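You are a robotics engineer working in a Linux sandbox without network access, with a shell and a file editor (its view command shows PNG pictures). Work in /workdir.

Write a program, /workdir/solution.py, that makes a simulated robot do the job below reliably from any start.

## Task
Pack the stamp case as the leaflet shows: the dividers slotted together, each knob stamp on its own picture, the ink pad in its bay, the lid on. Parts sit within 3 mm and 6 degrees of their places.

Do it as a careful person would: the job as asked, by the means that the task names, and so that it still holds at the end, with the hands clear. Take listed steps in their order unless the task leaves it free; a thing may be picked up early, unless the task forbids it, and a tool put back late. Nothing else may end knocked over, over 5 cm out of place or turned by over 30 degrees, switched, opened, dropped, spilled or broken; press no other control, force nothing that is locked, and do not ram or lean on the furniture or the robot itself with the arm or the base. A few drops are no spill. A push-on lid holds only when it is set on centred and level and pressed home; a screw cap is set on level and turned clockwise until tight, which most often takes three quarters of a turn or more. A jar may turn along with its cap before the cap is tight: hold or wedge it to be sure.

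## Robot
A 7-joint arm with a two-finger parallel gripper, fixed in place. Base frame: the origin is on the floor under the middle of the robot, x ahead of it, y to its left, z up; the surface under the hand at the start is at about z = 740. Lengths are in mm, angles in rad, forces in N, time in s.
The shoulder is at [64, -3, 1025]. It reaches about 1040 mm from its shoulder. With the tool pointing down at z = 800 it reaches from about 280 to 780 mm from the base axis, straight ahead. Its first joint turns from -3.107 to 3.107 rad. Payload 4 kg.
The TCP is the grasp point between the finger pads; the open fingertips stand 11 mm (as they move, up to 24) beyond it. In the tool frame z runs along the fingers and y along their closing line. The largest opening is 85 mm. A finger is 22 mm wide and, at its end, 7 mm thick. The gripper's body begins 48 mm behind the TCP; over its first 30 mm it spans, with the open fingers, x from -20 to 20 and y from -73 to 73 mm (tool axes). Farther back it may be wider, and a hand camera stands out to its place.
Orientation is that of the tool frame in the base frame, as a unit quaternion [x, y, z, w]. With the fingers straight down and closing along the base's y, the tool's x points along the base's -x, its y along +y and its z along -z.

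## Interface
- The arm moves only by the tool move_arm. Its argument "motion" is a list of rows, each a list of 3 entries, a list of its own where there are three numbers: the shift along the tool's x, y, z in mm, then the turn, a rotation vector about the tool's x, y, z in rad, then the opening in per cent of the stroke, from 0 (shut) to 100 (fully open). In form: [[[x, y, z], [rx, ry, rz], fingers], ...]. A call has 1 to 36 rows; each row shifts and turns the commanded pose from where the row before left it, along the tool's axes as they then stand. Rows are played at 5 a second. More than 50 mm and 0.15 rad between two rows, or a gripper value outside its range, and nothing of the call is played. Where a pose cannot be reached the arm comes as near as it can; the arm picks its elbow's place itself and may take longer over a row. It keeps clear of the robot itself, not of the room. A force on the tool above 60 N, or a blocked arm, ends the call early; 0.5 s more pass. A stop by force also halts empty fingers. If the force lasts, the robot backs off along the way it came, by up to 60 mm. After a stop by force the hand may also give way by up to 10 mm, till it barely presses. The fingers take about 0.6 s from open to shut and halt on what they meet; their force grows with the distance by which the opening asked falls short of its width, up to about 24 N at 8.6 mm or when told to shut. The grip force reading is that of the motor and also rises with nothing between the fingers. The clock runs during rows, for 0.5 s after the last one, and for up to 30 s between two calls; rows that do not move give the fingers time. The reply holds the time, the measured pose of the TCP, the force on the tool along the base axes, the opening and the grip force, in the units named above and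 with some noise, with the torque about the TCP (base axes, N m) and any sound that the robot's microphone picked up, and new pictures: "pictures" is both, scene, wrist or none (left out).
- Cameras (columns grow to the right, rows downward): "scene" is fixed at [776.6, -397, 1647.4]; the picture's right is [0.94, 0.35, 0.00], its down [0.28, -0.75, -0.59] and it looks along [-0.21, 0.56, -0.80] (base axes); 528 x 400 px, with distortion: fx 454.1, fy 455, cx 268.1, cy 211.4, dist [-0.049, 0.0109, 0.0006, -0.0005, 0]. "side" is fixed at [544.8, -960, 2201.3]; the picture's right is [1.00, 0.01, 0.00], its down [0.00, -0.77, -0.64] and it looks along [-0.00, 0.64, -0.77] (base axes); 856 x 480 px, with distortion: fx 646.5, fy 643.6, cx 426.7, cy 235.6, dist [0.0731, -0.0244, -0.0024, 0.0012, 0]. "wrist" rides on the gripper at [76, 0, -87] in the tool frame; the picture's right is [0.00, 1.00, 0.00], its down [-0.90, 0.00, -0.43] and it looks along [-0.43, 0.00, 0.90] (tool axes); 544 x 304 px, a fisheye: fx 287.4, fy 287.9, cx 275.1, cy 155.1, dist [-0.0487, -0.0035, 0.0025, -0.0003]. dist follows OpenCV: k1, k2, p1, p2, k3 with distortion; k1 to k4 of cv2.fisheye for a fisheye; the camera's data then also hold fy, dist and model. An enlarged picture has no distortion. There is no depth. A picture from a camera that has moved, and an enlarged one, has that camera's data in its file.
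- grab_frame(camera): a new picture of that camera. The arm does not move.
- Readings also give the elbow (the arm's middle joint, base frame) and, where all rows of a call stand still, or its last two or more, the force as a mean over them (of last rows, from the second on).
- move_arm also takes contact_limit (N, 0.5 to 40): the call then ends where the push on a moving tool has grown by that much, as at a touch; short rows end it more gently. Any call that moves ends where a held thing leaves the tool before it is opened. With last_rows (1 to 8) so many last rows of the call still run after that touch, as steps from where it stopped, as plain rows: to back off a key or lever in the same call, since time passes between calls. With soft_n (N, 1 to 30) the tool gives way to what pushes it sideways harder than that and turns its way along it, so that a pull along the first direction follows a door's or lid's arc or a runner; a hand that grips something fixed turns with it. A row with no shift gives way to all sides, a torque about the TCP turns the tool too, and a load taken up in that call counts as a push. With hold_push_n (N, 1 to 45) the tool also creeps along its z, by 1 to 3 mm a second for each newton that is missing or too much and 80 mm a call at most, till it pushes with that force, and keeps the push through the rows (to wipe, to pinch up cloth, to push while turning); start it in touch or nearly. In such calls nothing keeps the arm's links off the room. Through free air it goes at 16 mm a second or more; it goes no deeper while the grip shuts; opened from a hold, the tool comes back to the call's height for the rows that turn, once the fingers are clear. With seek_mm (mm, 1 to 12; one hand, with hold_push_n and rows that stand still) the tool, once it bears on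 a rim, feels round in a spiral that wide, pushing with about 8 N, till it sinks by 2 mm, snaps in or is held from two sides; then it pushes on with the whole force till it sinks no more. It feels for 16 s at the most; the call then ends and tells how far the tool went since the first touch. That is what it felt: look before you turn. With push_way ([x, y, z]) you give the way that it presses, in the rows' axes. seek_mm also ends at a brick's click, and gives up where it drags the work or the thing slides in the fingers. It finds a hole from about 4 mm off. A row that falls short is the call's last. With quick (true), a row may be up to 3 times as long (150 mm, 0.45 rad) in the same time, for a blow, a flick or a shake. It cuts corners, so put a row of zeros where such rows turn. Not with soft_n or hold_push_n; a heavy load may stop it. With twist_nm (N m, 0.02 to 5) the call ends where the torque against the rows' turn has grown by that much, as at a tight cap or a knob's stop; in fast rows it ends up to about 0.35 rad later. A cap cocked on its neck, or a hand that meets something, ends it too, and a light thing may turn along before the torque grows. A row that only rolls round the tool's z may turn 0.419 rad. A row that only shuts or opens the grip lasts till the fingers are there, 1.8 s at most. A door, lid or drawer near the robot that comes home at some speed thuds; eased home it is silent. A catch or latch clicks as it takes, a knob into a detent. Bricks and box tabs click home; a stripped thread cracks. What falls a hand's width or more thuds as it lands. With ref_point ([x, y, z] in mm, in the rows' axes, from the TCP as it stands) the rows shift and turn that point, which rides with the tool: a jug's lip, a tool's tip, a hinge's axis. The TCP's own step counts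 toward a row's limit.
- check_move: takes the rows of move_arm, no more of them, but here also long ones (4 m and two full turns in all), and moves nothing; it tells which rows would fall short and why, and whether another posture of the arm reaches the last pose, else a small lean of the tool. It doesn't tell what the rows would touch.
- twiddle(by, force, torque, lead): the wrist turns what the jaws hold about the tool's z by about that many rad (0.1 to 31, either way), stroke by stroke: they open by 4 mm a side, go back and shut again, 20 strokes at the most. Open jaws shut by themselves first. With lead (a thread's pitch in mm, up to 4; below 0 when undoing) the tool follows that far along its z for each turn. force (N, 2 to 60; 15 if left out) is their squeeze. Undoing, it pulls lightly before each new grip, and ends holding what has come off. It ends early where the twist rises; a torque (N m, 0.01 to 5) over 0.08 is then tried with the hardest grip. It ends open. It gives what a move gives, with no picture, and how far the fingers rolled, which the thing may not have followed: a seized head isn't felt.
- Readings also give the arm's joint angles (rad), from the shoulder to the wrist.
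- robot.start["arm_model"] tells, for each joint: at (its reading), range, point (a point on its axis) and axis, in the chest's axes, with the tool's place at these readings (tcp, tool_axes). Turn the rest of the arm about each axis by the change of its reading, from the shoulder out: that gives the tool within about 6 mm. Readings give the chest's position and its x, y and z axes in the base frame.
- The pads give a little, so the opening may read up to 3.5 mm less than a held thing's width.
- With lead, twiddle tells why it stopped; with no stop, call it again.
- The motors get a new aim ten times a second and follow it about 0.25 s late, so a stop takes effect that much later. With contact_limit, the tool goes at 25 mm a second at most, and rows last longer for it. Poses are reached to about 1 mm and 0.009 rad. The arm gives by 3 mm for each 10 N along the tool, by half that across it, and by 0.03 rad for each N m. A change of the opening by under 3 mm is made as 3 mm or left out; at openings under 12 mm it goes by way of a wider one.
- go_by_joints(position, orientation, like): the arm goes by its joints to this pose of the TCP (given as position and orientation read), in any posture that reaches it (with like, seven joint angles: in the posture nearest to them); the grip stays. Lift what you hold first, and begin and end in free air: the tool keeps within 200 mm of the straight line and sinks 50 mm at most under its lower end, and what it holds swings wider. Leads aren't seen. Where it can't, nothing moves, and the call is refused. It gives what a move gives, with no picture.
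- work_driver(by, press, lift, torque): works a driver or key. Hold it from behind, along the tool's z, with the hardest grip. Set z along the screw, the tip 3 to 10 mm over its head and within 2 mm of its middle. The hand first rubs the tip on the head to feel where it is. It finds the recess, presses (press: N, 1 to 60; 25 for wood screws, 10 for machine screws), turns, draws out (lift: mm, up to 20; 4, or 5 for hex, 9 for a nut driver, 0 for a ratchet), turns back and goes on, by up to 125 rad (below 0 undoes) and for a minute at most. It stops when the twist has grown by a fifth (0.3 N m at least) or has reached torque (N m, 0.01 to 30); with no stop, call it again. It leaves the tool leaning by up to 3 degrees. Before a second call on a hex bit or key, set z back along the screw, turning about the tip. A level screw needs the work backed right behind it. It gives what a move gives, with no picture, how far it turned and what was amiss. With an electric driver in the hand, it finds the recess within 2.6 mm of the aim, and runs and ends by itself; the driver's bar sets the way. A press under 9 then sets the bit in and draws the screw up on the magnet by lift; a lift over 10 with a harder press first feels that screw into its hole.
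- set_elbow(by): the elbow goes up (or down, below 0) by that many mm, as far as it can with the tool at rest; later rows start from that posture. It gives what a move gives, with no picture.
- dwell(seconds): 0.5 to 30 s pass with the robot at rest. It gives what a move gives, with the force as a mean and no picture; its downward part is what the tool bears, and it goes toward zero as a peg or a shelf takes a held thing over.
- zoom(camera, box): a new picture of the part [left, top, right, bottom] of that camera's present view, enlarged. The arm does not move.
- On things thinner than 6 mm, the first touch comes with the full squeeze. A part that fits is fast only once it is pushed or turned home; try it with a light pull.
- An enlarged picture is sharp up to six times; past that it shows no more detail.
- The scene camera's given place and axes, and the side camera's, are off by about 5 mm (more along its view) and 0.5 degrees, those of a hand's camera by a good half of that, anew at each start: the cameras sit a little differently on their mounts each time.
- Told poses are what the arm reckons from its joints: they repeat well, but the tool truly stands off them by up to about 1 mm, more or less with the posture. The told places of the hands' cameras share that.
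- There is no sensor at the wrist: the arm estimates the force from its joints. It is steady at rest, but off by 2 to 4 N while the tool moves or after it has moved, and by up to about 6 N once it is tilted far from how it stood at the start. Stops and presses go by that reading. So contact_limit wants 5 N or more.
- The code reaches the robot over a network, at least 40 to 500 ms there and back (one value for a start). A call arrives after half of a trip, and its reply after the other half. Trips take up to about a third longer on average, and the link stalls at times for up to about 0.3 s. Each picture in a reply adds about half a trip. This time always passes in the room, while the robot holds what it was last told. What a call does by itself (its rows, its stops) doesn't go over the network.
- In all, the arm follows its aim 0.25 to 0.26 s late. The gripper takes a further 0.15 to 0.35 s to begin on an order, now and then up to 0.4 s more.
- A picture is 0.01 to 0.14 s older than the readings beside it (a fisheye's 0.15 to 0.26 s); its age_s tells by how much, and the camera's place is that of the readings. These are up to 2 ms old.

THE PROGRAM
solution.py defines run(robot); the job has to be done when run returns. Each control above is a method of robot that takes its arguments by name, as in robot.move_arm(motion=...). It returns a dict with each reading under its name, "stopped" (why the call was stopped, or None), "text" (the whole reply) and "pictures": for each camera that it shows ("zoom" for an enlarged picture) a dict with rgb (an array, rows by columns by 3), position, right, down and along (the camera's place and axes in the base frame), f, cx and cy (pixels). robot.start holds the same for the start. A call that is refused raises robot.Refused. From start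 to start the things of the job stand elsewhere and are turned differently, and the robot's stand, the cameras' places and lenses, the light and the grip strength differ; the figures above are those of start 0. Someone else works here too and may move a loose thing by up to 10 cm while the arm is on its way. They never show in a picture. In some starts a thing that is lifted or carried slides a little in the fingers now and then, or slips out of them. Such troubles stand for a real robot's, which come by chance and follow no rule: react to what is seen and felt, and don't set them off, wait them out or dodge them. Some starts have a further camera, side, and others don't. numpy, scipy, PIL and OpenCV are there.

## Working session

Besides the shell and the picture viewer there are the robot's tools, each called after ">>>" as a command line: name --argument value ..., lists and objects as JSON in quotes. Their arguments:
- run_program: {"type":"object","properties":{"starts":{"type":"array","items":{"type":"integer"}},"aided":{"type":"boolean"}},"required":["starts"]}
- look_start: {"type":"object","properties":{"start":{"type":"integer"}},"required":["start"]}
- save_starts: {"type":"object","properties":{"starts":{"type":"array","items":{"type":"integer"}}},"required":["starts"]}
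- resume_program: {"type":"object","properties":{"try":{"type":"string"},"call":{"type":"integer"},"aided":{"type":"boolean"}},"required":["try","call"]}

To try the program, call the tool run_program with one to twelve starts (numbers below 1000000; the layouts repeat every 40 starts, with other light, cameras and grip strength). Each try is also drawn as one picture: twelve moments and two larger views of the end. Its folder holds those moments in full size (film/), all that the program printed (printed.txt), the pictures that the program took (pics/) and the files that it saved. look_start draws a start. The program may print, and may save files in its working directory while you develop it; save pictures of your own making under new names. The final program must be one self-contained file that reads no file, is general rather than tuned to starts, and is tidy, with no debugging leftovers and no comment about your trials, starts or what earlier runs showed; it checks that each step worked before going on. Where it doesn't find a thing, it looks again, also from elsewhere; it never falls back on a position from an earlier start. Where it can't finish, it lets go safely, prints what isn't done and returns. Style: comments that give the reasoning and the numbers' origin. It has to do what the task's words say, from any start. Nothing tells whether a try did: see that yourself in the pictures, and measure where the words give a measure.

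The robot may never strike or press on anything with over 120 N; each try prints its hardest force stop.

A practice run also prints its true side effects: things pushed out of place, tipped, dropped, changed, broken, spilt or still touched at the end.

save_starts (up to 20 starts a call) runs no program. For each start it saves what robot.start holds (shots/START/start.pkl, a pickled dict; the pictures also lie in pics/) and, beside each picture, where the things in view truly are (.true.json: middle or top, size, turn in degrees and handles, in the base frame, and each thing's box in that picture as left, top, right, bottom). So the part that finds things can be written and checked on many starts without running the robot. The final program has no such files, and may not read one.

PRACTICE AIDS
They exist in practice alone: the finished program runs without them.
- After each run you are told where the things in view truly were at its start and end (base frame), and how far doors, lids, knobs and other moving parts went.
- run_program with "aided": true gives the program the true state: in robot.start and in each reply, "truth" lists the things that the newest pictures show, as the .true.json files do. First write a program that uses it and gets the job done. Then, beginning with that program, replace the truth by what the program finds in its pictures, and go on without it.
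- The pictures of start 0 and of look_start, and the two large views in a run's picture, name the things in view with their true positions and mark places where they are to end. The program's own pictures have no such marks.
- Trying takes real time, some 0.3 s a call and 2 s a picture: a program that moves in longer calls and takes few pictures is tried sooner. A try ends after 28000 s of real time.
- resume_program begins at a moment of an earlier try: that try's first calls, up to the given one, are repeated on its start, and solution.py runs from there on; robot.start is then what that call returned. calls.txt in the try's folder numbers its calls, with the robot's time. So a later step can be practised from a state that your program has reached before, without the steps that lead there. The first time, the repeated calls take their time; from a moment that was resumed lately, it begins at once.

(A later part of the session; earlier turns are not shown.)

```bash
            raise Failure("the card in the case wasn't made out")
        self.card.learn(views, case)
        arm.mount, self.case.pose = mount, upright(case)
        self.case.shape = Shape([CASE.edges] + self.card.outlines, CASE.solids)

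    def prepare(self):
        """Finds the case and, roughly, everything else."""
        for _ in range(3):
            try:
                survey = self.survey()
                for case in self.case.candidates(survey)[:1]:
                    self.study_card(case)
            except Failure as failure:
                print(f"Looking again, as {failure}.")
            if self.case.pose is not None:
                break
        else:
            raise Failure("the case wasn't found")
        for view in survey:
            view.remount(self.arm.mount)
        self.read_stamps(survey)
        for thing in [self.pad, self.lid, self.rack] + self.stamps:
            if thing.pose is None:
                thing.pose = next(iter(thing.candidates(survey)), None)
                log(thing.name, show(thing.pose))  #DEV
        self.locate(self.rack)
        self.rack.contents, self.rack.stocked = list(self.dividers), True
        for divider, (_, y) in zip(self.dividers, RACK_SLOTS):
            divider.pose = self.rack.pose @ shift(0, y, RACK_FLOOR)

    def read_stamps(self, views, wanted=None):
        """Visits the standing stamps that distant pictures show, the nearest first, to read their
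        tops. If one is wanted, those of other colours and those that are known are left out."""
        arm = self.arm
        known = [top_of(s.pose) for s in self.stamps
                 if s is not wanted and s.pose is not None and not s.rough]
        tops = [top for top, channel in spot_stamps(views, self.card.white)
                if all(norm(top - other) > 12 for other in known)
                and (wanted is None or channel == CELL_CHANNEL[wanted.cell])]
        log('spotted', len(tops))  #DEV
        while tops:
            top = tops.pop(int(np.argmin(norm(np.array(tops) - arm.aim[:3, 3]))))
            for yaw in (0.0, 1.6):      # glare can white out a picture from one side
                view = self.look_from(arm.viewpoint(top, Stamp.distance, yaw),
                                      top + circle(35, 0, 12)[:, :3])
                found = read_stamps(view, self.card)
                for cell, pose in found.items():
                    if norm(top_of(pose) - top) < 20:
                        self.stamps[cell].pose, self.stamps[cell].rough = pose, False
                if found:
                    break
                log('   unread', top)  #DEV

    # ---- finding one thing

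    def close_views(self, thing, guess):
        """Two pictures from either side of it. They give its height as well as its place."""
        arm, points = self.arm, thing.corners(guess, 10)
        yaw = wrap(2 * (yaw_of(guess) - to_polar(upright(guess) @ FINGERS_DOWN)[0])) / 2
        sides = [(yaw, 0.3), (yaw, -0.3)]
        if isinstance(thing, Stamp) and tilt_of(guess) < 0.6:   # it is round: no need to turn
            yaw = np.clip(to_polar(arm.aim)[3], -2, 2)
            sides = [(yaw, 0), (yaw - np.copysign(1.6, yaw), 0)]
        for yaw, aside in sides:
            target = np.r_[points[:, :2].mean(0), points[:, 2].max()]
            yield self.look_from(arm.viewpoint(target, thing.distance, yaw, aside=aside), points)

    def inspect(self, thing, guess):
        """Its pose if a close look shows it near the guess, else None."""
        views = self.close_views(thing, guess)
        if isinstance(thing, Divider):
            thing.slotted = apart(guess, self.homes(thing)[0]) < 4
        return thing.refit(views if isinstance(thing, Stamp) else list(views), guess)

    def look_around(self, point):
        """Wide pictures of the place round a point, from four sides."""
        return [self.look_from(self.arm.viewpoint(np.r_[point[:2], MAT_Z], 380, yaw, ahead=0.36))
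                for yaw in (-2.35, -0.8, 0.8, 2.35)]

    def guesses(self, thing):
        """Where it was last seen, then what looks like it near there, then anywhere in reach."""
        searches = [self.survey]
        if thing.pose is not None:
            yield thing.pose
            if thing in self.case.contents:     # it may have been shifted along with the case
                self.locate(self.case)
                yield thing.pose
            searches.insert(0, functools.partial(self.look_around, thing.pose[:3, 3]))
        if thing.lost_at is not None:
            searches.insert(0, functools.partial(self.look_around, thing.lost_at))
        for look in searches:
            log('   SEARCH', thing.name)  #DEV
            views = look()
            if isinstance(thing, Stamp):
                before = thing.pose
                self.read_stamps(views, thing)
                if thing.pose is not before:
                    yield thing.pose
            yield from thing.candidates(views)

    def locate(self, thing):
        for guess in self.guesses(thing):
            pose = self.inspect(thing, guess)
            if pose is not None:
                return thing.seen_at(pose)
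        raise Failure(f"the {thing.name} wasn't found")

    def glance_at_case(self):
        """Measures the case from where the hand is: the arm's own error is then the same for the
        case and for the part that is measured from there. If the case isn't there, it is searched
        for and False is returned."""
        case = self.case
        pose = case.refit([self.look_past(case.corners(case.pose, 6))], case.pose)
        if pose is None:
            self.locate(case)
        else:
            case.seen_at(pose)
        return pose is not None

    def homes(self, part):
        return [self.case.pose @ home for home in part.homes]

    def check(self, part):
        """Finds the part and notes whether it is in its place."""
        if part in self.rack.contents:
            self.locate(self.rack)
        try:
            self.locate(part)
        finally:
            self.case.give_up(part)
        if apart(part.pose, self.homes(part)[0]) < 110:
            if part is not self.lid:
                self.glance_at_case()
            log('   OFF', part.name, six(min(self.homes(part), key=lambda p: abs(between(p, part.pose)[5])), part.pose))  #DEV
            for home in filter(part.is_at, self.homes(part)):
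                part.pose, part.rough = home, False
                self.case.contents.append(part)

    # ---- the hand's steps

    def pick(self, part, plan):
        arm, tool = self.arm, part.pose @ plan.grip
        arm.opening = plan.opening
        over = way_back(tool, 24) @ tool
        lowest = carry(over, hand_points(round(plan.opening)))[:, 2].min()
        arm.arc(raised(over, max(SKYLINE + 2 - lowest, 0)))
        if not part.rough:      # someone may have moved it while the arm was on its way
            pose = part.refit([arm.look(part.corners(part.pose, 10))], part.pose)
            if pose is None or part.gap(pose, part.pose) > 8:
                raise Failure("it is no longer where it was")
            part.pose, tool = pose, pose @ plan.grip
        if part.origin is None:
            part.origin = part.pose
        back = way_back(tool, 24)
        if not arm.straight(back @ tool, contact_limit=10 if part.rough else None):
            arm.settle(back @ tool, np.zeros((1, 3)), 0.9)
            arm.straight(inverse(back) @ arm.aim, step=5, contact_limit=8)
        if apart(arm.pose, tool) > 6:
            raise Failure("the fingers met something")
        self.take_hold(part, plan)

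    def take_hold(self, part, plan):
        arm = self.arm
        arm.grip(0)
        log('   gripped', arm.width, six(part.pose @ plan.grip, arm.pose))  #DEV
        if not 0.55 * plan.width < arm.width < plan.width + 3:
            raise Failure("the fingers didn't close on it")
        # The pads centre the part and square it up; only a miss in their plane remains.
        miss = between(arm.pose, part.pose @ plan.grip) * [1, 0, 1, 0, 1, 0]
        self.held, self.in_hand = part, nudge(miss) @ inverse(plan.grip)
        self.rack.give_up(part)
        part.slotted = False

    def lift(self):
        arm = self.arm
        rise = SKYLINE - self.held.lowest(arm.pose @ self.in_hand)
        if rise > 3:
            arm.play([raised(arm.aim, share * rise) for share in (0.05, 0.15, 0.3, 0.5, 0.75, 0.92, 1)])

    def carry_over(self, goal):
        self.lift()
        # It stops 10 mm short, so that a divider's end is seen against the plain card.
        tool = raised(goal, SKYLINE - self.held.lowest(goal)) @ inverse(self.in_hand)
        self.arm.arc(shift(*-10 * tool[:2, 0]) @ tool, step=30)
        if self.arm.width < 1.2:
            raise Dropped

    def look_in_hand(self):
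        """The part may have slid in the fingers. If it can't be made out, it is taken not to have."""
        arm, part = self.arm, self.held
        guess = arm.pose @ self.in_hand
        pose = part.refit([arm.look(part.corners(guess, 10))], guess)
        log('   in hand', part.name, arm.width, 'UNSEEN' if pose is None else six(self.in_hand, inverse(arm.pose) @ pose))  #DEV
        if pose is not None:
            self.in_hand = inverse(arm.pose) @ pose

    def lower(self, poses):
        """Lines the held part up at the first pose and takes it through the others, until
        something stops it. Returns the height that it gets down to."""
        arm = self.arm
        above, *onward = [pose @ inverse(self.in_hand) for pose in poses]
        arm.straight(raised(above, max(arm.aim[2, 3] - above[2, 3], 0)))
        if not arm.straight(above, step=5, contact_limit=8):
            arm.settle(above, self.held.corners(self.in_hand)[::2], self.held.aim)
            trim = arm.aim @ inverse(above)
            arm.straight(*(trim @ pose for pose in onward), step=2.5, contact_limit=15)
        if arm.width < 1.2:
            raise Dropped
        log('   down', six(poses[-1], arm.pose @ self.in_hand), arm.force)  #DEV
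        return (arm.pose @ self.in_hand)[2, 3]

    def release(self, pose):
        self.arm.grip(self.arm.width + 7)
        self.held.pose, self.held = pose, None
        self.arm.withdraw()

    def set_down(self, pose):
        self.carry_over(pose)
        self.lower([raised(pose, 14), raised(pose, -3)])

    def let_go(self):
        """Frees the hand after a failure. A part that is still held goes back where it was."""
        arm, part = self.arm, self.held
        if part and arm.width > 1.2:
            try:
                self.set_down(part.pose)
            except Failure as failure:
                print(f"Trouble putting the {part.name} back: {failure}.")
        if part:
            # The hand has gone on a little since the slip.
            back = part.pose[:3, 3] - arm.pose[:3, 3]
            part.lost_at = arm.pose[:3, 3] + back * min(1, 40 / (norm(back[:2]) + 1))
            self.release(part.pose)
        elif arm.opening == 0:
            arm.grip(arm.width + 7)
        arm.withdraw()

    # ---- moving one part

    def place(self, goal):
        """Takes the held part to its home. If it catches there, it is lifted, looked at again and
        tried a little differently."""
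        part, home = self.held, inverse(self.case.pose) @ goal
        for tries in range(6):
            if tries == 3 and isinstance(part, Divider):
                home = inverse(self.case.pose) @ self.regrip()
            self.carry_over(self.case.pose @ home)
            if part is not self.lid and not self.glance_at_case():      # the lid hides the case
                self.carry_over(self.case.pose @ home)
            self.look_in_hand()
            goal = self.case.pose @ home
            way = [goal @ pose for pose in part.way_in(inverse(self.in_hand), tries)]
            if self.lower(way) < goal[2, 3] + 3.5:
                return self.release(goal)
        raise Failure("it didn't go in")

    def regrip(self):
        """Stands the held divider on the rack's rails between loose fingers, which squares it up,
        and takes the grip for packing. Returns the home that goes with that grip."""
        arm, divider = self.arm, self.held
        divider.pose = self.rack.pose @ shift(0, 57, RAIL_Z)    # beside the slot emptied first
        plan = plan_grip(divider, divider.pinches(), lambda _: self.homes(divider))
        if plan is None:
            raise Failure("there is no room on the rack")
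        if plan.grip[0, 0] * self.in_hand[0, 0] < 0:
            self.in_hand = self.in_hand @ HALF_TURN
        self.set_down(divider.pose)
        arm.grip(12)
        arm.straight(divider.pose @ plan.grip, step=5)
        self.take_hold(divider, plan)
        divider.rough = False
        return plan.goal

    def topple(self):
        """Changes the hold on a divider from its edges to its faces: with the hand pointing a little
        upward, it stands on the lower pad and falls flat on it when the fingers open."""
        arm = self.arm
        palm = -np.sign(self.in_hand[2, 1])     # on which side of the divider the palm is
        tools = [shift(*SHOULDER[:2]) @ turn(z=self.bearing) @ shift(680, 0, 990)
                 @ turn(z=heading + palm * np.pi / 2) @ turn(x=-palm * 0.3) @ inverse(self.in_hand)
                 for heading in (1.0, -1.0, 0.7, -0.7)]
        tool = next(filter(in_reach, tools), None)
        if tool is None:
            raise Failure("the hand can't be turned up")
        self.lift()
        high = from_polar(self.bearing, 600, 990, 0, 0, -0.1)
        arm.arc(high, step=30)
        arm.arc(tool, step=30)
        arm.look()  #DEV
        arm.grip(DIVIDER_HEIGHT + 8)
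        arm.look()  #DEV
        arm.grip(0)
        arm.look()  #DEV
        log('   toppled', arm.width, arm.reply['joint angles'])  #DEV
        arm.arc(high, step=30)
        if arm.width > 2 * DIVIDER_THICK:
            raise Failure("it didn't turn in the fingers")
        self.in_hand = shift(y=-self.in_hand[1, 3]) @ self.in_hand @ turn(x=-palm * np.pi / 2)

    def recover(self, divider):
        """Packs a fallen divider: by its faces if it stands on its edge, else by its edges."""
        self.locate(self.rack)
        for pinches in (divider.face_pinches(), divider.edge_pinches()):
            plan = plan_grip(divider, pinches, lambda _: [divider.pose])
            if plan:
                self.pick(divider, plan)
                if plan.width > DIVIDER_THICK:
                    self.topple()
                return self.place(self.regrip())
        return self.park(divider)

    def free_places(self, part):
        """Level places to put the part down: on the rack, or where such parts stood at first."""
        if isinstance(part, Divider):
            return [self.rack.pose @ shift(0, 66, RAIL_Z)]
        places = [part.origin]
        if isinstance(part, Stamp):
            self.locate(self.rack)
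            places = ([self.rack.pose @ shift(0, 15, RACK_FLOOR)] + places
                      + [stamp.origin for stamp in self.stamps if stamp in self.case.contents])
        return [place for place in places if place is not None and tilt_of(place) < 0.1]

    def park(self, part):
        """Puts the part down where there is room: standing if the hand can do that, else lying."""
        def goals(place, standing, grip):
            poses = [place @ rest for rest in part.rests(grip, standing) if (rest @ grip)[2, 2] < -0.55]
            return [raised(pose, place[2, 3] - part.lowest(pose)) for pose in poses]

        places = self.free_places(part)[:4]
        for standing, place in itertools.product((True, False), places):
            plan = plan_grip(part, part.all_pinches(), functools.partial(goals, place, standing))
            if plan:
                log('   PARK', standing, show(plan.goal))  #DEV
                self.pick(part, plan)
                self.set_down(plan.goal)
                return self.release(shift(*place[:3, 3]) @ turn(z=yaw_of(plan.goal)) if standing
                                    else plan.goal)
        raise Failure("there is no room to grip it")

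    def move(self, part):
        """Takes the part home or, if it can't be held for that as it lies, a step toward that."""
        if part.rough:
            return self.recover(part) if isinstance(part, Divider) else self.park(part)
        close = [home for home in self.homes(part) if part.gap(part.pose, home) < 7]
        plan = plan_grip(part, part.pinches(), lambda _: close or self.homes(part))
        if plan is None:
            return self.park(part)
        self.pick(part, plan)
        # What is nearly in is only pushed home: lifting a divider would take those across it along.
        if close and self.lower([part.pose, raised(plan.goal, -2.5)]) < plan.goal[2, 3] + 1.5:
            return self.release(plan.goal)
        return self.place(plan.goal)

    # ---- the whole job

    def attempt(self, step, part):
        """Runs a step on a part. If that fails, the hand is freed and False is returned."""
        try:
            step(part)
            return True
        except Failure as failure:
            log('FAIL', part.name, failure)  #DEV
            print(f"Trouble with the {part.name}: {failure}.")
            self.let_go()
            return False

    def put_in(self, part, move):
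        """Moves the part until a look shows it in its place. False if that doesn't come about."""
        log(part.name)  #DEV
        for moves_left in range(6, -1, -1):
            if not self.attempt(self.check, part) or part in self.case.contents:
                break
            if moves_left:
                self.attempt(move, part)
        return part in self.case.contents

    def pack(self, parts, move=None):
        """Sees to it that the parts are in their places. One that gives trouble is tried again
        after the others, which may have been in its way."""
        for _ in range(3):
            parts = [part for part in parts if not self.put_in(part, move or self.move)]
        if parts:
            raise GiveUp

    def close(self, lid):
        """The lid goes on only right after a look at all that it is to cover. So if it has fallen
        on the case, it is set aside first."""
        covered = self.stamps + [self.pad]
        if any(map(lid.covers, covered)):
            return self.park(lid)
        self.pack(covered)
        return self.move(lid)

    def work(self):
        self.prepare()
        long, short = self.dividers[:2], self.dividers[2:]
        for step in (long, short, long, self.stamps, [self.pad]):   # a short one may lift a long one
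            self.pack(step)
        self.pack([self.lid], self.close)


def run(robot):
    job = Job(robot)
    try:
        job.work()
    except Failure as failure:
        print(f"Stopped, as {failure}.")
    except GiveUp:
        print("Stopped, as a step of the leaflet couldn't be completed.")
    job.let_go()
    missing = [part.name for part in job.parts if part not in job.case.contents]
    print(f"Not in place: {', '.join(missing)}." if missing else "The case is packed.")
E
python3 - <<'E'
import sys
sys.path.insert(0,'dev')
from sub import sub
sub('1_parts.py','import functools','import collections\nimport functools')
sub('2_vision.py','< 0.15 * len(shape.points):','< min(0.15 * len(shape.points), 50):')
sub('4_arm.py','''class Dropped(Failure):''','''class GiveUp(Exception):
    """A step of the leaflet can't be completed, so the later ones must not follow."""


class Dropped(Failure):''',
'''    def play(self, poses, **options):
        """Runs through the poses, one row each. Returns why it was stopped, or None."""
''','''    def play(self, poses, contact_limit=None):
        """Runs through the poses, one row each. Returns why it was stopped, or None."""
        options = {"contact_limit": contact_limit} if contact_limit else {}
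''',
'def straight(self, *goals, step=15.0, **options):','def straight(self, *goals, step=15.0, contact_limit=None):',
'return self.play(poses, **options)','return self.play(poses, contact_limit)',
'''        if self.play(poses[1:] + [goal]):
''','''        # Still rows at the end: a picture is up to 0.26 s older than its readings.
        if self.play(poses[1:] + [goal] * 3):
''',
'''            self.straight(goal)

    def settle''','''            self.straight(goal, goal, goal)

    def settle''',
'''lean=0.0, aside=0.0):
        """A tool pose that shows the target clear of the fingers, `aside` rad off the picture's
        middle. `yaw`''','''lean=0.0, aside=0.0, ahead=0.27):
        """A tool pose that shows the target clear of the fingers, `aside` and `ahead` rad off their
        direction. `yaw`''',
'np.array([-0.27, aside, 1])','np.array([-ahead, aside, 1])')
E
dev/build.sh dev; python3 dev/names.py
python3 - <<'E'
exec(open('/workdir/dev/load.py').read());exec(open('/workdir/dev/cardof.py').read())
DEV['verbose']=1
j=mkjob()
V=views('runs/025_start11')
j.lid.refit([V[217]],P(597.6,287.2,821.5,133.1)@inverse(nudge([8.6,-.2,-.2,0,0,-.011])))
j.lid.refit(V[214:216],P(909.8,83.3,747.3,49.2))
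j.case.pose=P(605,272,747,-45);j.rack.pose=P(704,-39,747,-45);j.lid.pose=P(910,85,747,49.4);j.pad.pose=P(500,140,747,100)
T={t['name'].split()[0]:t for t in truth(11)}
for p in j.dividers: p.pose=j.homes(p)[0]
for s in j.stamps:
    t=T.get(CELL_NAMES[s.cell])
    if t: s.pose=P(*t['centre'][:2],747,20)
for p in (j.stamps[0],j.pad,j.lid):
    t=time.time();plan_grip(p,p.pinches(),lambda _:j.homes(p));print(time.time()-t)
j.locate=lambda t:None
class Done(Exception):pass
def pk(*a): raise Done
j.pick=pk
s=j.stamps[2];s.origin=s.pose
for yaw in range(0,360,90):
    s.pose=P(366,414,0,yaw)@turn(y=1.76)@shift(z=-25);s.pose=raised(s.pose,747-s.lowest(s.pose));t=time.time()
    try: j.park(s)
    except Done: print(time.time()-t)
E
```

```text
2101 solution.py
undefined set() set()
'NoneType' object has no attribute 'isupper'
      refit lid 0.8695652173913043 [602.1 282.3 821.5 | yaw 133.1 tilt 0.7] [1.9 -0.1 -0.2 | 5 10 -11] [0.87, 0.76, 0.76]
      refit lid 0.7152777777777778 [909.8 83.3 747.3 | yaw 49.2 tilt 0.2] [0.0 0.1 -0.0 | 3 -2 0] [0.72, 0.72, 0.72]
   grip [-0.0 -0.0 55.5 | yaw 150.0 tilt 180.0] 24.4 38.4 [(0, 1.7), (0, 1.2)] 1392
0.16284561157226562
   grip [0.0 0.0 32.1 | yaw 0.0 tilt 180.0] 42.0 56.0 [(0, 1.4), (0, 0.5)] 580
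0.07575130462646484
   grip [-10.9 0.0 65.5 | yaw 0.0 tilt 139.9] 13.8 27.8 [(40, 1.2), (40, 2.2)] 464
0.05770111083984375
   grip [-15.5 4.2 47.9 | yaw 165.0 tilt 103.8] 24.4 38.4 [(29, 2.3), (56, 0.8)] 2240
   PARK True [714.6 -28.4 757.2 | yaw -44.1 tilt 20.1]
0.5813963413238525
   grip [-15.5 4.2 47.9 | yaw -15.0 tilt 103.8] 24.4 38.4 [(29, 0.2), (56, 2.2)] 2240
   PARK True [714.6 -28.4 757.2 | yaw 90.9 tilt 20.1]
0.5911154747009277
   grip [-12.6 -3.4 54.3 | yaw -165.0 tilt 127.9] 24.4 38.4 [(51, -2.3), (32, -1.4)] 2240
   PARK True [714.6 -28.4 757.2 | yaw 44.1 tilt 20.1]
0.5370666980743408
   grip [-15.5 4.2 47.9 | yaw -15.0 tilt 103.8] 24.4 38.4 [(29, -1.5), (56, -2.4)] 2240
   PARK True [714.6 -28.4 757.2 | yaw -44.1 tilt 20.1]
0.5591931343078613
```

```bash
cd /workdir && wc -l src/*.py
```

```text
  222 src/1_parts.py
  516 src/2_vision.py
  241 src/3_fallen.py
  205 src/4_arm.py
  351 src/5_kinds.py
  537 src/6_job.py
 2072 total
```

```bash
cd /workdir && cat src/6_job.py
```

```text
# ---------------------------------------------------------------------------- grip planning

Plan = collections.namedtuple("Plan", "grip width opening goal")    # grip: tool in the part's frame


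@functools.cache
def hand_points(opening):
    """Points at most 5 mm apart on the edges of the gripper's boxes and of the camera's."""
    points = []
    for low, high in gripper_solids(opening) + [block(22, 25, -125, -72, x=78)]:
        corners = np.array(list(itertools.product(*zip(low, high))))
        points += [corners] + [line(a, b, 3.0)[:, :3] for a, b in itertools.combinations(corners, 2)
                               if np.sum(a != b) == 1]
    return np.vstack(points)


def can_reach(tool):
    """Whether the hand can come down to this pose. At over 57 degrees of lean the wrist would
    come as low as the things on the table."""
    return tool[2, 2] < -0.55 and in_reach(tool) and in_reach(raised(tool, 70))


def has_room(part, pose, grip, opening):
    """Whether the hand would keep off everything but the part. Its last 4 mm down are left to
    touch, as the fingertips have to reach what a flat part lies on."""
    tool = pose @ grip
    points = np.vstack([carry(way_back(tool, by) @ tool, hand_points(round(opening)))
                        for by in (4, 14)])
    return points[:, 2].min() > min(MAT_Z, part.lowest(pose)) - 1 and not part.blocked(points).any()


def plan_grip(part, pinches, goals):
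    """The easiest Plan to take the part to one of `goals(grip)`, or None. The hand leans about
    its closing line, or comes in narrow, only if it has to."""
    options = []
    for (pinch, width), lean in itertools.product(pinches, np.arange(-25, 26) * 0.07):
        # Leaning lowers a corner of the 22 mm wide fingertips, and turns the pads off the spot.
        grip = (pinch @ shift(5 * np.sin(lean), 0, -9 * abs(np.sin(lean))) @ turn(y=lean)
                @ shift(z=-fingertip(width)))
        if (part.pose @ grip)[2, 2] > -0.55:
            continue
        first = posture(part.pose @ grip)[2]
        for goal in goals(grip):
            tools = part.pose @ grip, goal @ grip
            last = posture(tools[1])[2]
            # A lean that brings the camera low hides the part. At roll 0 the camera juts outward,
            # toward the leaflet behind the work.
            cost = (sum(np.pi - tilt_of(tool) + 0.4 * max(0, -tool[2, 0]) for tool in tools)
                    + 0.02 * (first ** 2 + last ** 2 + (first - last) ** 2)
                    + 0.3 * max(0, np.cos(first)) + width / 100 + abs(pinch[0, 3]) / 100)
            options += [(cost + extra, Plan(grip, width, min(width + gap, STROKE), goal))
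                        for gap, extra in ((14, 0), (7, 0.15))]
    usable = {}
    for _, plan in sorted(options, key=lambda option: option[0]):
        start = plan.grip.tobytes(), plan.opening
        if start not in usable:
            usable[start] = (can_reach(part.pose @ plan.grip)
                             and has_room(part, part.pose, plan.grip, plan.opening))
        if (usable[start] and can_reach(plan.goal @ plan.grip)
                and has_room(part, plan.goal, plan.grip, plan.width + 5)):
            log('   grip', show(plan.grip), plan.width, plan.opening, [(round(180 - np.degrees(tilt_of(end @ plan.grip))), round(posture(end @ plan.grip)[2], 1).item()) for end in (part.pose, plan.goal)], len(options))  #DEV
            return plan
    return None


# ---------------------------------------------------------------------------- the job

class Job:
    def __init__(self, robot):
        self.arm = Arm(robot)
        # The scene camera is aimed at the work, so the search starts from its line of sight.
        scene = robot.start["pictures"]["scene"]
        x, y, _ = (scene["position"] - SHOULDER
                   + scene["along"] * (TABLE_Z - scene["position"][2]) / scene["along"][2])
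        self.bearing, self.surveys = np.arctan2(y, x), 0
        self.card, self.case, self.rack = Card(), Case(), Rack()
        grid = shift(GRID_X, 0, CARD_Z)
        self.dividers = ([Divider(LONG, grid @ shift(y=y)) for y in (PITCH / 2, -PITCH / 2)]
                         + [Divider(SHORT, grid @ shift(x=x) @ turn(z=np.pi / 2))
                            for x in (-PITCH, 0, PITCH)])
        self.stamps = [Stamp(cell, self.card) for cell in range(len(CELLS))]
        self.pad, self.lid = Pad(), Lid()
        self.parts = self.dividers + self.stamps + [self.pad, self.lid]
        things = self.parts + [self.case, self.rack]
        for thing in things:
            thing.others = [other for other in things if other is not thing]
        self.held, self.in_hand = None, None    # the part in the hand, and its pose in the tool frame

    # ---- getting to know the scene

    def look_past(self, points=None):
        """A picture in which what the held part hides counts as unseen."""
        view = self.arm.look(points)
        if self.held:
            view.screens.append((view.tool @ self.in_hand, self.held.solids))
        return view

    def look_from(self, tool, points=None):
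        if not self.held:       # open fingers hide less
            self.arm.opening = STROKE
        self.arm.arc(tool)
        return self.look_past(points)

    def survey(self):
        """Pictures of everything in reach: an outer arc, then back along an inner one. Later
        surveys sweep wider, and each from other places."""
        steps = np.arange(-4, 5) + 0.4 * np.sin(self.surveys) if self.surveys else np.arange(-3, 4)
        bearings, views = self.bearing + 0.27 * steps, []
        self.surveys += 1
        for radius, z, lean in ((590, 1060, 0.5), (470, 1000, 0.2)):
            for bearing in bearings[::-1] if to_polar(self.arm.aim)[0] > self.bearing else bearings:
                views.append(self.look_from(from_polar(bearing, radius, z, 0, 0, -lean)))
        return views

    def study_card(self, case):
        """Looks into the empty case from eight sides, to calibrate the camera's mount (it is off
        by several mm, the grooves forgive one) and to learn the twelve pictures."""
        arm, views = self.arm, []
        for yaw, distance, lean in ((0, 330, 0.1), (-1.2, 230, 0), (-2.3, 260, 0), (-0.6, 200, 0),
                                    (0, 220, 0.35), (0.6, 200, 0), (1.3, 300, 0.3), (2.3, 230, 0)):
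            tool = arm.viewpoint(carry(case, (GRID_X, 0, CARD_Z)), distance, yaw, lean)
            views.append(self.look_from(tool, carry(case, rectangle(100, 75, 20, GRID_X)[:, :3])))
        mount, case, misfit = calibrate(views, calibrate(views, case)[1])
        log('cal', six(np.eye(4), mount), show(case), misfit, len(DEV['cal'][0]))  #DEV
        if misfit > 0.5:
            raise Failure("the card in the case wasn't made out")
        self.card.learn(views, case)
        arm.mount, self.case.pose = mount, upright(case)
        self.case.shape = Shape([CASE.edges] + self.card.outlines, CASE.solids)

    def prepare(self):
        """Finds the case and, roughly, everything else."""
        for _ in range(3):
            try:
                survey = self.survey()
                for case in self.case.candidates(survey)[:1]:
                    self.study_card(case)
            except Failure as failure:
                print(f"Looking again, as {failure}.")
            if self.case.pose is not None:
                break
        else:
            raise Failure("the case wasn't found")
        for view in survey:
            view.remount(self.arm.mount)
        self.read_stamps(survey)
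        for thing in [self.pad, self.lid, self.rack] + self.stamps:
            if thing.pose is None:
                thing.pose = next(iter(thing.candidates(survey)), None)
                log(thing.name, show(thing.pose))  #DEV
        self.locate(self.rack)
        self.rack.contents, self.rack.stocked = list(self.dividers), True
        for divider, (_, y) in zip(self.dividers, RACK_SLOTS):
            divider.pose = self.rack.pose @ shift(0, y, RACK_FLOOR)

    def read_stamps(self, views, wanted=None):
        """Visits the standing stamps that distant pictures show, the nearest first, to read their
        tops. If one is wanted, those of other colours and those that are known are left out."""
        arm = self.arm
        known = [top_of(s.pose) for s in self.stamps
                 if s is not wanted and s.pose is not None and not s.rough]
        tops = [top for top, channel in spot_stamps(views, self.card.white)
                if all(norm(top - other) > 12 for other in known)
                and (wanted is None or channel == CELL_CHANNEL[wanted.cell])]
        log('spotted', len(tops))  #DEV
        while tops:
            top = tops.pop(int(np.argmin(norm(np.array(tops) - arm.aim[:3, 3]))))
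            for yaw in (0.0, 1.6):      # glare can white out a picture from one side
                view = self.look_from(arm.viewpoint(top, Stamp.distance, yaw),
                                      top + circle(35, 0, 12)[:, :3])
                found = read_stamps(view, self.card)
                for cell, pose in found.items():
                    if norm(top_of(pose) - top) < 20:
                        self.stamps[cell].pose, self.stamps[cell].rough = pose, False
                if found:
                    break
                log('   unread', top)  #DEV

    # ---- finding one thing

    def close_views(self, thing, guess):
        """Two pictures from either side of it. They give its height as well as its place."""
        arm, points = self.arm, thing.corners(guess, 10)
        yaw = wrap(2 * (yaw_of(guess) - to_polar(upright(guess) @ FINGERS_DOWN)[0])) / 2
        sides = [(yaw, 0.3), (yaw, -0.3)]
        if isinstance(thing, Stamp) and tilt_of(guess) < 0.6:   # it is round: no need to turn
            yaw = np.clip(to_polar(arm.aim)[3], -2, 2)
            sides = [(yaw, 0), (yaw - np.copysign(1.6, yaw), 0)]
        for yaw, aside in sides:
            target = np.r_[points[:, :2].mean(0), points[:, 2].max()]
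            yield self.look_from(arm.viewpoint(target, thing.distance, yaw, aside=aside), points)

    def inspect(self, thing, guess):
        """Its pose if a close look shows it near the guess, else None."""
        views = self.close_views(thing, guess)
        if isinstance(thing, Divider):
            thing.slotted = apart(guess, self.homes(thing)[0]) < 4
        return thing.refit(views if isinstance(thing, Stamp) else list(views), guess)

    def look_around(self, point):
        """Wide pictures of the place round a point, from four sides."""
        return [self.look_from(self.arm.viewpoint(np.r_[point[:2], MAT_Z], 380, yaw, ahead=0.36))
                for yaw in (-2.35, -0.8, 0.8, 2.35)]

    def guesses(self, thing):
        """Where it was last seen, then what looks like it near there, then anywhere in reach."""
        searches = [self.survey]
        if thing.pose is not None:
            yield thing.pose
            if thing in self.case.contents:     # it may have been shifted along with the case
                self.locate(self.case)
                yield thing.pose
            searches.insert(0, functools.partial(self.look_around, thing.pose[:3, 3]))
        if thing.lost_at is not None:
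            searches.insert(0, functools.partial(self.look_around, thing.lost_at))
        for look in searches:
            log('   SEARCH', thing.name)  #DEV
            views = look()
            if isinstance(thing, Stamp):
                before = thing.pose
                self.read_stamps(views, thing)
                if thing.pose is not before:
                    yield thing.pose
            yield from thing.candidates(views)

    def locate(self, thing):
        for guess in self.guesses(thing):
            pose = self.inspect(thing, guess)
            if pose is not None:
                return thing.seen_at(pose)
        raise Failure(f"the {thing.name} wasn't found")

    def glance_at_case(self):
        """Measures the case from where the hand is: the arm's own error is then the same for the
        case and for the part that is measured from there. If the case isn't there, it is searched
        for and False is returned."""
        case = self.case
        pose = case.refit([self.look_past(case.corners(case.pose, 6))], case.pose)
        if pose is None:
            self.locate(case)
        else:
            case.seen_at(pose)
        return pose is not None

    def homes(self, part):
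        return [self.case.pose @ home for home in part.homes]

    def check(self, part):
        """Finds the part and notes whether it is in its place."""
        if part in self.rack.contents:
            self.locate(self.rack)
        try:
            self.locate(part)
        finally:
            self.case.give_up(part)
        if apart(part.pose, self.homes(part)[0]) < 110:
            if part is not self.lid:
                self.glance_at_case()
            log('   OFF', part.name, six(min(self.homes(part), key=lambda p: abs(between(p, part.pose)[5])), part.pose))  #DEV
            for home in filter(part.is_at, self.homes(part)):
                part.pose, part.rough = home, False
                self.case.contents.append(part)

    # ---- the hand's steps

    def pick(self, part, plan):
        arm, tool = self.arm, part.pose @ plan.grip
        arm.opening = plan.opening
        over = way_back(tool, 24) @ tool
        lowest = carry(over, hand_points(round(plan.opening)))[:, 2].min()
        arm.arc(raised(over, max(SKYLINE + 2 - lowest, 0)))
        if not part.rough:      # someone may have moved it while the arm was on its way
            pose = part.refit([arm.look(part.corners(part.pose, 10))], part.pose)
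            if pose is None or part.gap(pose, part.pose) > 8:
                raise Failure("it is no longer where it was")
            part.pose, tool = pose, pose @ plan.grip
        if part.origin is None:
            part.origin = part.pose
        back = way_back(tool, 24)
        if not arm.straight(back @ tool, contact_limit=10 if part.rough else None):
            arm.settle(back @ tool, np.zeros((1, 3)), 0.9)
            arm.straight(inverse(back) @ arm.aim, step=5, contact_limit=8)
        if apart(arm.pose, tool) > 6:
            raise Failure("the fingers met something")
        self.take_hold(part, plan)

    def take_hold(self, part, plan):
        arm = self.arm
        arm.grip(0)
        log('   gripped', arm.width, six(part.pose @ plan.grip, arm.pose))  #DEV
        if not 0.55 * plan.width < arm.width < plan.width + 3:
            raise Failure("the fingers didn't close on it")
        # The pads centre the part and square it up; only a miss in their plane remains.
        miss = between(arm.pose, part.pose @ plan.grip) * [1, 0, 1, 0, 1, 0]
        self.held, self.in_hand = part, nudge(miss) @ inverse(plan.grip)
        self.rack.give_up(part)
        part.slotted = False

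    def lift(self):
        arm = self.arm
        rise = SKYLINE - self.held.lowest(arm.pose @ self.in_hand)
        if rise > 3:
            arm.play([raised(arm.aim, share * rise) for share in (0.05, 0.15, 0.3, 0.5, 0.75, 0.92, 1)])

    def carry_over(self, goal):
        self.lift()
        # It stops 10 mm short, so that a divider's end is seen against the plain card.
        tool = raised(goal, SKYLINE - self.held.lowest(goal)) @ inverse(self.in_hand)
        self.arm.arc(shift(*-10 * tool[:2, 0]) @ tool, step=30)
        if self.arm.width < 1.2:
            raise Dropped

    def look_in_hand(self):
        """The part may have slid in the fingers. If it can't be made out, it is taken not to have."""
        arm, part = self.arm, self.held
        guess = arm.pose @ self.in_hand
        pose = part.refit([arm.look(part.corners(guess, 10))], guess)
        log('   in hand', part.name, arm.width, 'UNSEEN' if pose is None else six(self.in_hand, inverse(arm.pose) @ pose))  #DEV
        if pose is not None:
            self.in_hand = inverse(arm.pose) @ pose

    def lower(self, poses):
        """Lines the held part up at the first pose and takes it through the others, until
        something stops it. Returns the height that it gets down to."""
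        arm = self.arm
        above, *onward = [pose @ inverse(self.in_hand) for pose in poses]
        arm.straight(raised(above, max(arm.aim[2, 3] - above[2, 3], 0)))
        if not arm.straight(above, step=5, contact_limit=8):
            arm.settle(above, self.held.corners(self.in_hand)[::2], self.held.aim)
            trim = arm.aim @ inverse(above)
            arm.straight(*(trim @ pose for pose in onward), step=2.5, contact_limit=15)
        if arm.width < 1.2:
            raise Dropped
        log('   down', six(poses[-1], arm.pose @ self.in_hand), arm.force)  #DEV
        return (arm.pose @ self.in_hand)[2, 3]

    def release(self, pose):
        self.arm.grip(self.arm.width + 7)
        self.held.pose, self.held = pose, None
        self.arm.withdraw()

    def set_down(self, pose):
        self.carry_over(pose)
        self.lower([raised(pose, 14), raised(pose, -3)])

    def let_go(self):
        """Frees the hand after a failure. A part that is still held goes back where it was."""
        arm, part = self.arm, self.held
        if part and arm.width > 1.2:
            try:
                self.set_down(part.pose)
            except Failure as failure:
                print(f"Trouble putting the {part.name} back: {failure}.")
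        if part:
            # The hand has gone on a little since the slip.
            back = part.pose[:3, 3] - arm.pose[:3, 3]
            part.lost_at = arm.pose[:3, 3] + back * min(1, 40 / (norm(back[:2]) + 1))
            self.release(part.pose)
        elif arm.opening == 0:
            arm.grip(arm.width + 7)
        arm.withdraw()

    # ---- moving one part

    def place(self, goal):
        """Takes the held part to its home. If it catches there, it is lifted, looked at again and
        tried a little differently."""
        part, home = self.held, inverse(self.case.pose) @ goal
        for tries in range(6):
            if tries == 3 and isinstance(part, Divider):
                home = inverse(self.case.pose) @ self.regrip()
            self.carry_over(self.case.pose @ home)
            if part is not self.lid and not self.glance_at_case():      # the lid hides the case
                self.carry_over(self.case.pose @ home)
            self.look_in_hand()
            goal = self.case.pose @ home
            way = [goal @ pose for pose in part.way_in(inverse(self.in_hand), tries)]
            if self.lower(way) < goal[2, 3] + 3.5:
                return self.release(goal)
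        raise Failure("it didn't go in")

    def regrip(self):
        """Stands the held divider on the rack's rails between loose fingers, which squares it up,
        and takes the grip for packing. Returns the home that goes with that grip."""
        arm, divider = self.arm, self.held
        divider.pose = self.rack.pose @ shift(0, 57, RAIL_Z)    # beside the slot emptied first
        plan = plan_grip(divider, divider.pinches(), lambda _: self.homes(divider))
        if plan is None:
            raise Failure("there is no room on the rack")
        if plan.grip[0, 0] * self.in_hand[0, 0] < 0:
            self.in_hand = self.in_hand @ HALF_TURN
        self.set_down(divider.pose)
        arm.grip(12)
        arm.straight(divider.pose @ plan.grip, step=5)
        self.take_hold(divider, plan)
        divider.rough = False
        return plan.goal

    def topple(self):
        """Changes the hold on a divider from its edges to its faces: with the hand pointing a little
        upward, it stands on the lower pad and falls flat on it when the fingers open."""
        arm = self.arm
        palm = -np.sign(self.in_hand[2, 1])     # on which side of the divider the palm is
        tools = [shift(*SHOULDER[:2]) @ turn(z=self.bearing) @ shift(680, 0, 990)
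                 @ turn(z=heading + palm * np.pi / 2) @ turn(x=-palm * 0.3) @ inverse(self.in_hand)
                 for heading in (1.0, -1.0, 0.7, -0.7)]
        tool = next(filter(in_reach, tools), None)
        if tool is None:
            raise Failure("the hand can't be turned up")
        self.lift()
        high = from_polar(self.bearing, 600, 990, 0, 0, -0.1)
        arm.arc(high, step=30)
        arm.arc(tool, step=30)
        arm.look()  #DEV
        arm.grip(DIVIDER_HEIGHT + 8)
        arm.look()  #DEV
        arm.grip(0)
        arm.look()  #DEV
        log('   toppled', arm.width, arm.reply['joint angles'])  #DEV
        arm.arc(high, step=30)
        if arm.width > 2 * DIVIDER_THICK:
            raise Failure("it didn't turn in the fingers")
        self.in_hand = shift(y=-self.in_hand[1, 3]) @ self.in_hand @ turn(x=-palm * np.pi / 2)

    def recover(self, divider):
        """Packs a fallen divider: by its faces if it stands on its edge, else by its edges."""
        self.locate(self.rack)
        for pinches in (divider.face_pinches(), divider.edge_pinches()):
            plan = plan_grip(divider, pinches, lambda _: [divider.pose])
            if plan:
                self.pick(divider, plan)
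                if plan.width > DIVIDER_THICK:
                    self.topple()
                return self.place(self.regrip())
        return self.park(divider)

    def free_places(self, part):
        """Level places to put the part down: on the rack, or where such parts stood at first."""
        if isinstance(part, Divider):
            return [self.rack.pose @ shift(0, 66, RAIL_Z)]
        places = [part.origin]
        if isinstance(part, Stamp):
            self.locate(self.rack)
            places = ([self.rack.pose @ shift(0, 15, RACK_FLOOR)] + places
                      + [stamp.origin for stamp in self.stamps if stamp in self.case.contents])
        return [place for place in places if place is not None and tilt_of(place) < 0.1]

    def park(self, part):
        """Puts the part down where there is room: standing if the hand can do that, else lying."""
        def goals(place, standing, grip):
            poses = [place @ rest for rest in part.rests(grip, standing) if (rest @ grip)[2, 2] < -0.55]
            return [raised(pose, place[2, 3] - part.lowest(pose)) for pose in poses]

        places = self.free_places(part)[:4]
        for standing, place in itertools.product((True, False), places):
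            plan = plan_grip(part, part.all_pinches(), functools.partial(goals, place, standing))
            if plan:
                log('   PARK', standing, show(plan.goal))  #DEV
                self.pick(part, plan)
                self.set_down(plan.goal)
                return self.release(shift(*place[:3, 3]) @ turn(z=yaw_of(plan.goal)) if standing
                                    else plan.goal)
        raise Failure("there is no room to grip it")

    def move(self, part):
        """Takes the part home or, if it can't be held for that as it lies, a step toward that."""
        if part.rough:
            return self.recover(part) if isinstance(part, Divider) else self.park(part)
        close = [home for home in self.homes(part) if part.gap(part.pose, home) < 7]
        plan = plan_grip(part, part.pinches(), lambda _: close or self.homes(part))
        if plan is None:
            return self.park(part)
        self.pick(part, plan)
        # What is nearly in is only pushed home: lifting a divider would take those across it along.
        if close and self.lower([part.pose, raised(plan.goal, -2.5)]) < plan.goal[2, 3] + 1.5:
            return self.release(plan.goal)
        return self.place(plan.goal)

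    # ---- the whole job

    def attempt(self, step, part):
        """Runs a step on a part. If that fails, the hand is freed and False is returned."""
        try:
            step(part)
            return True
        except Failure as failure:
            log('FAIL', part.name, failure)  #DEV
            print(f"Trouble with the {part.name}: {failure}.")
            self.let_go()
            return False

    def put_in(self, part, move):
        """Moves the part until a look shows it in its place. False if that doesn't come about."""
        log(part.name)  #DEV
        for moves_left in range(6, -1, -1):
            if not self.attempt(self.check, part) or part in self.case.contents:
                break
            if moves_left:
                self.attempt(move, part)
        return part in self.case.contents

    def pack(self, parts, move=None):
        """Sees to it that the parts are in their places. One that gives trouble is tried again
        after the others, which may have been in its way."""
        for _ in range(3):
            parts = [part for part in parts if not self.put_in(part, move or self.move)]
        if parts:
            raise GiveUp

    def close(self, lid):
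        """The lid goes on only right after a look at all that it is to cover. So if it has fallen
        on the case, it is set aside first."""
        covered = self.stamps + [self.pad]
        if any(map(lid.covers, covered)):
            return self.park(lid)
        self.pack(covered)
        return self.move(lid)

    def work(self):
        self.prepare()
        long, short = self.dividers[:2], self.dividers[2:]
        for step in (long, short, long, self.stamps, [self.pad]):   # a short one may lift a long one
            self.pack(step)
        self.pack([self.lid], self.close)


def run(robot):
    job = Job(robot)
    try:
        job.work()
    except Failure as failure:
        print(f"Stopped, as {failure}.")
    except GiveUp:
        print("Stopped, as a step of the leaflet couldn't be completed.")
    job.let_go()
    missing = [part.name for part in job.parts if part not in job.case.contents]
    print(f"Not in place: {', '.join(missing)}." if missing else "The case is packed.")
```

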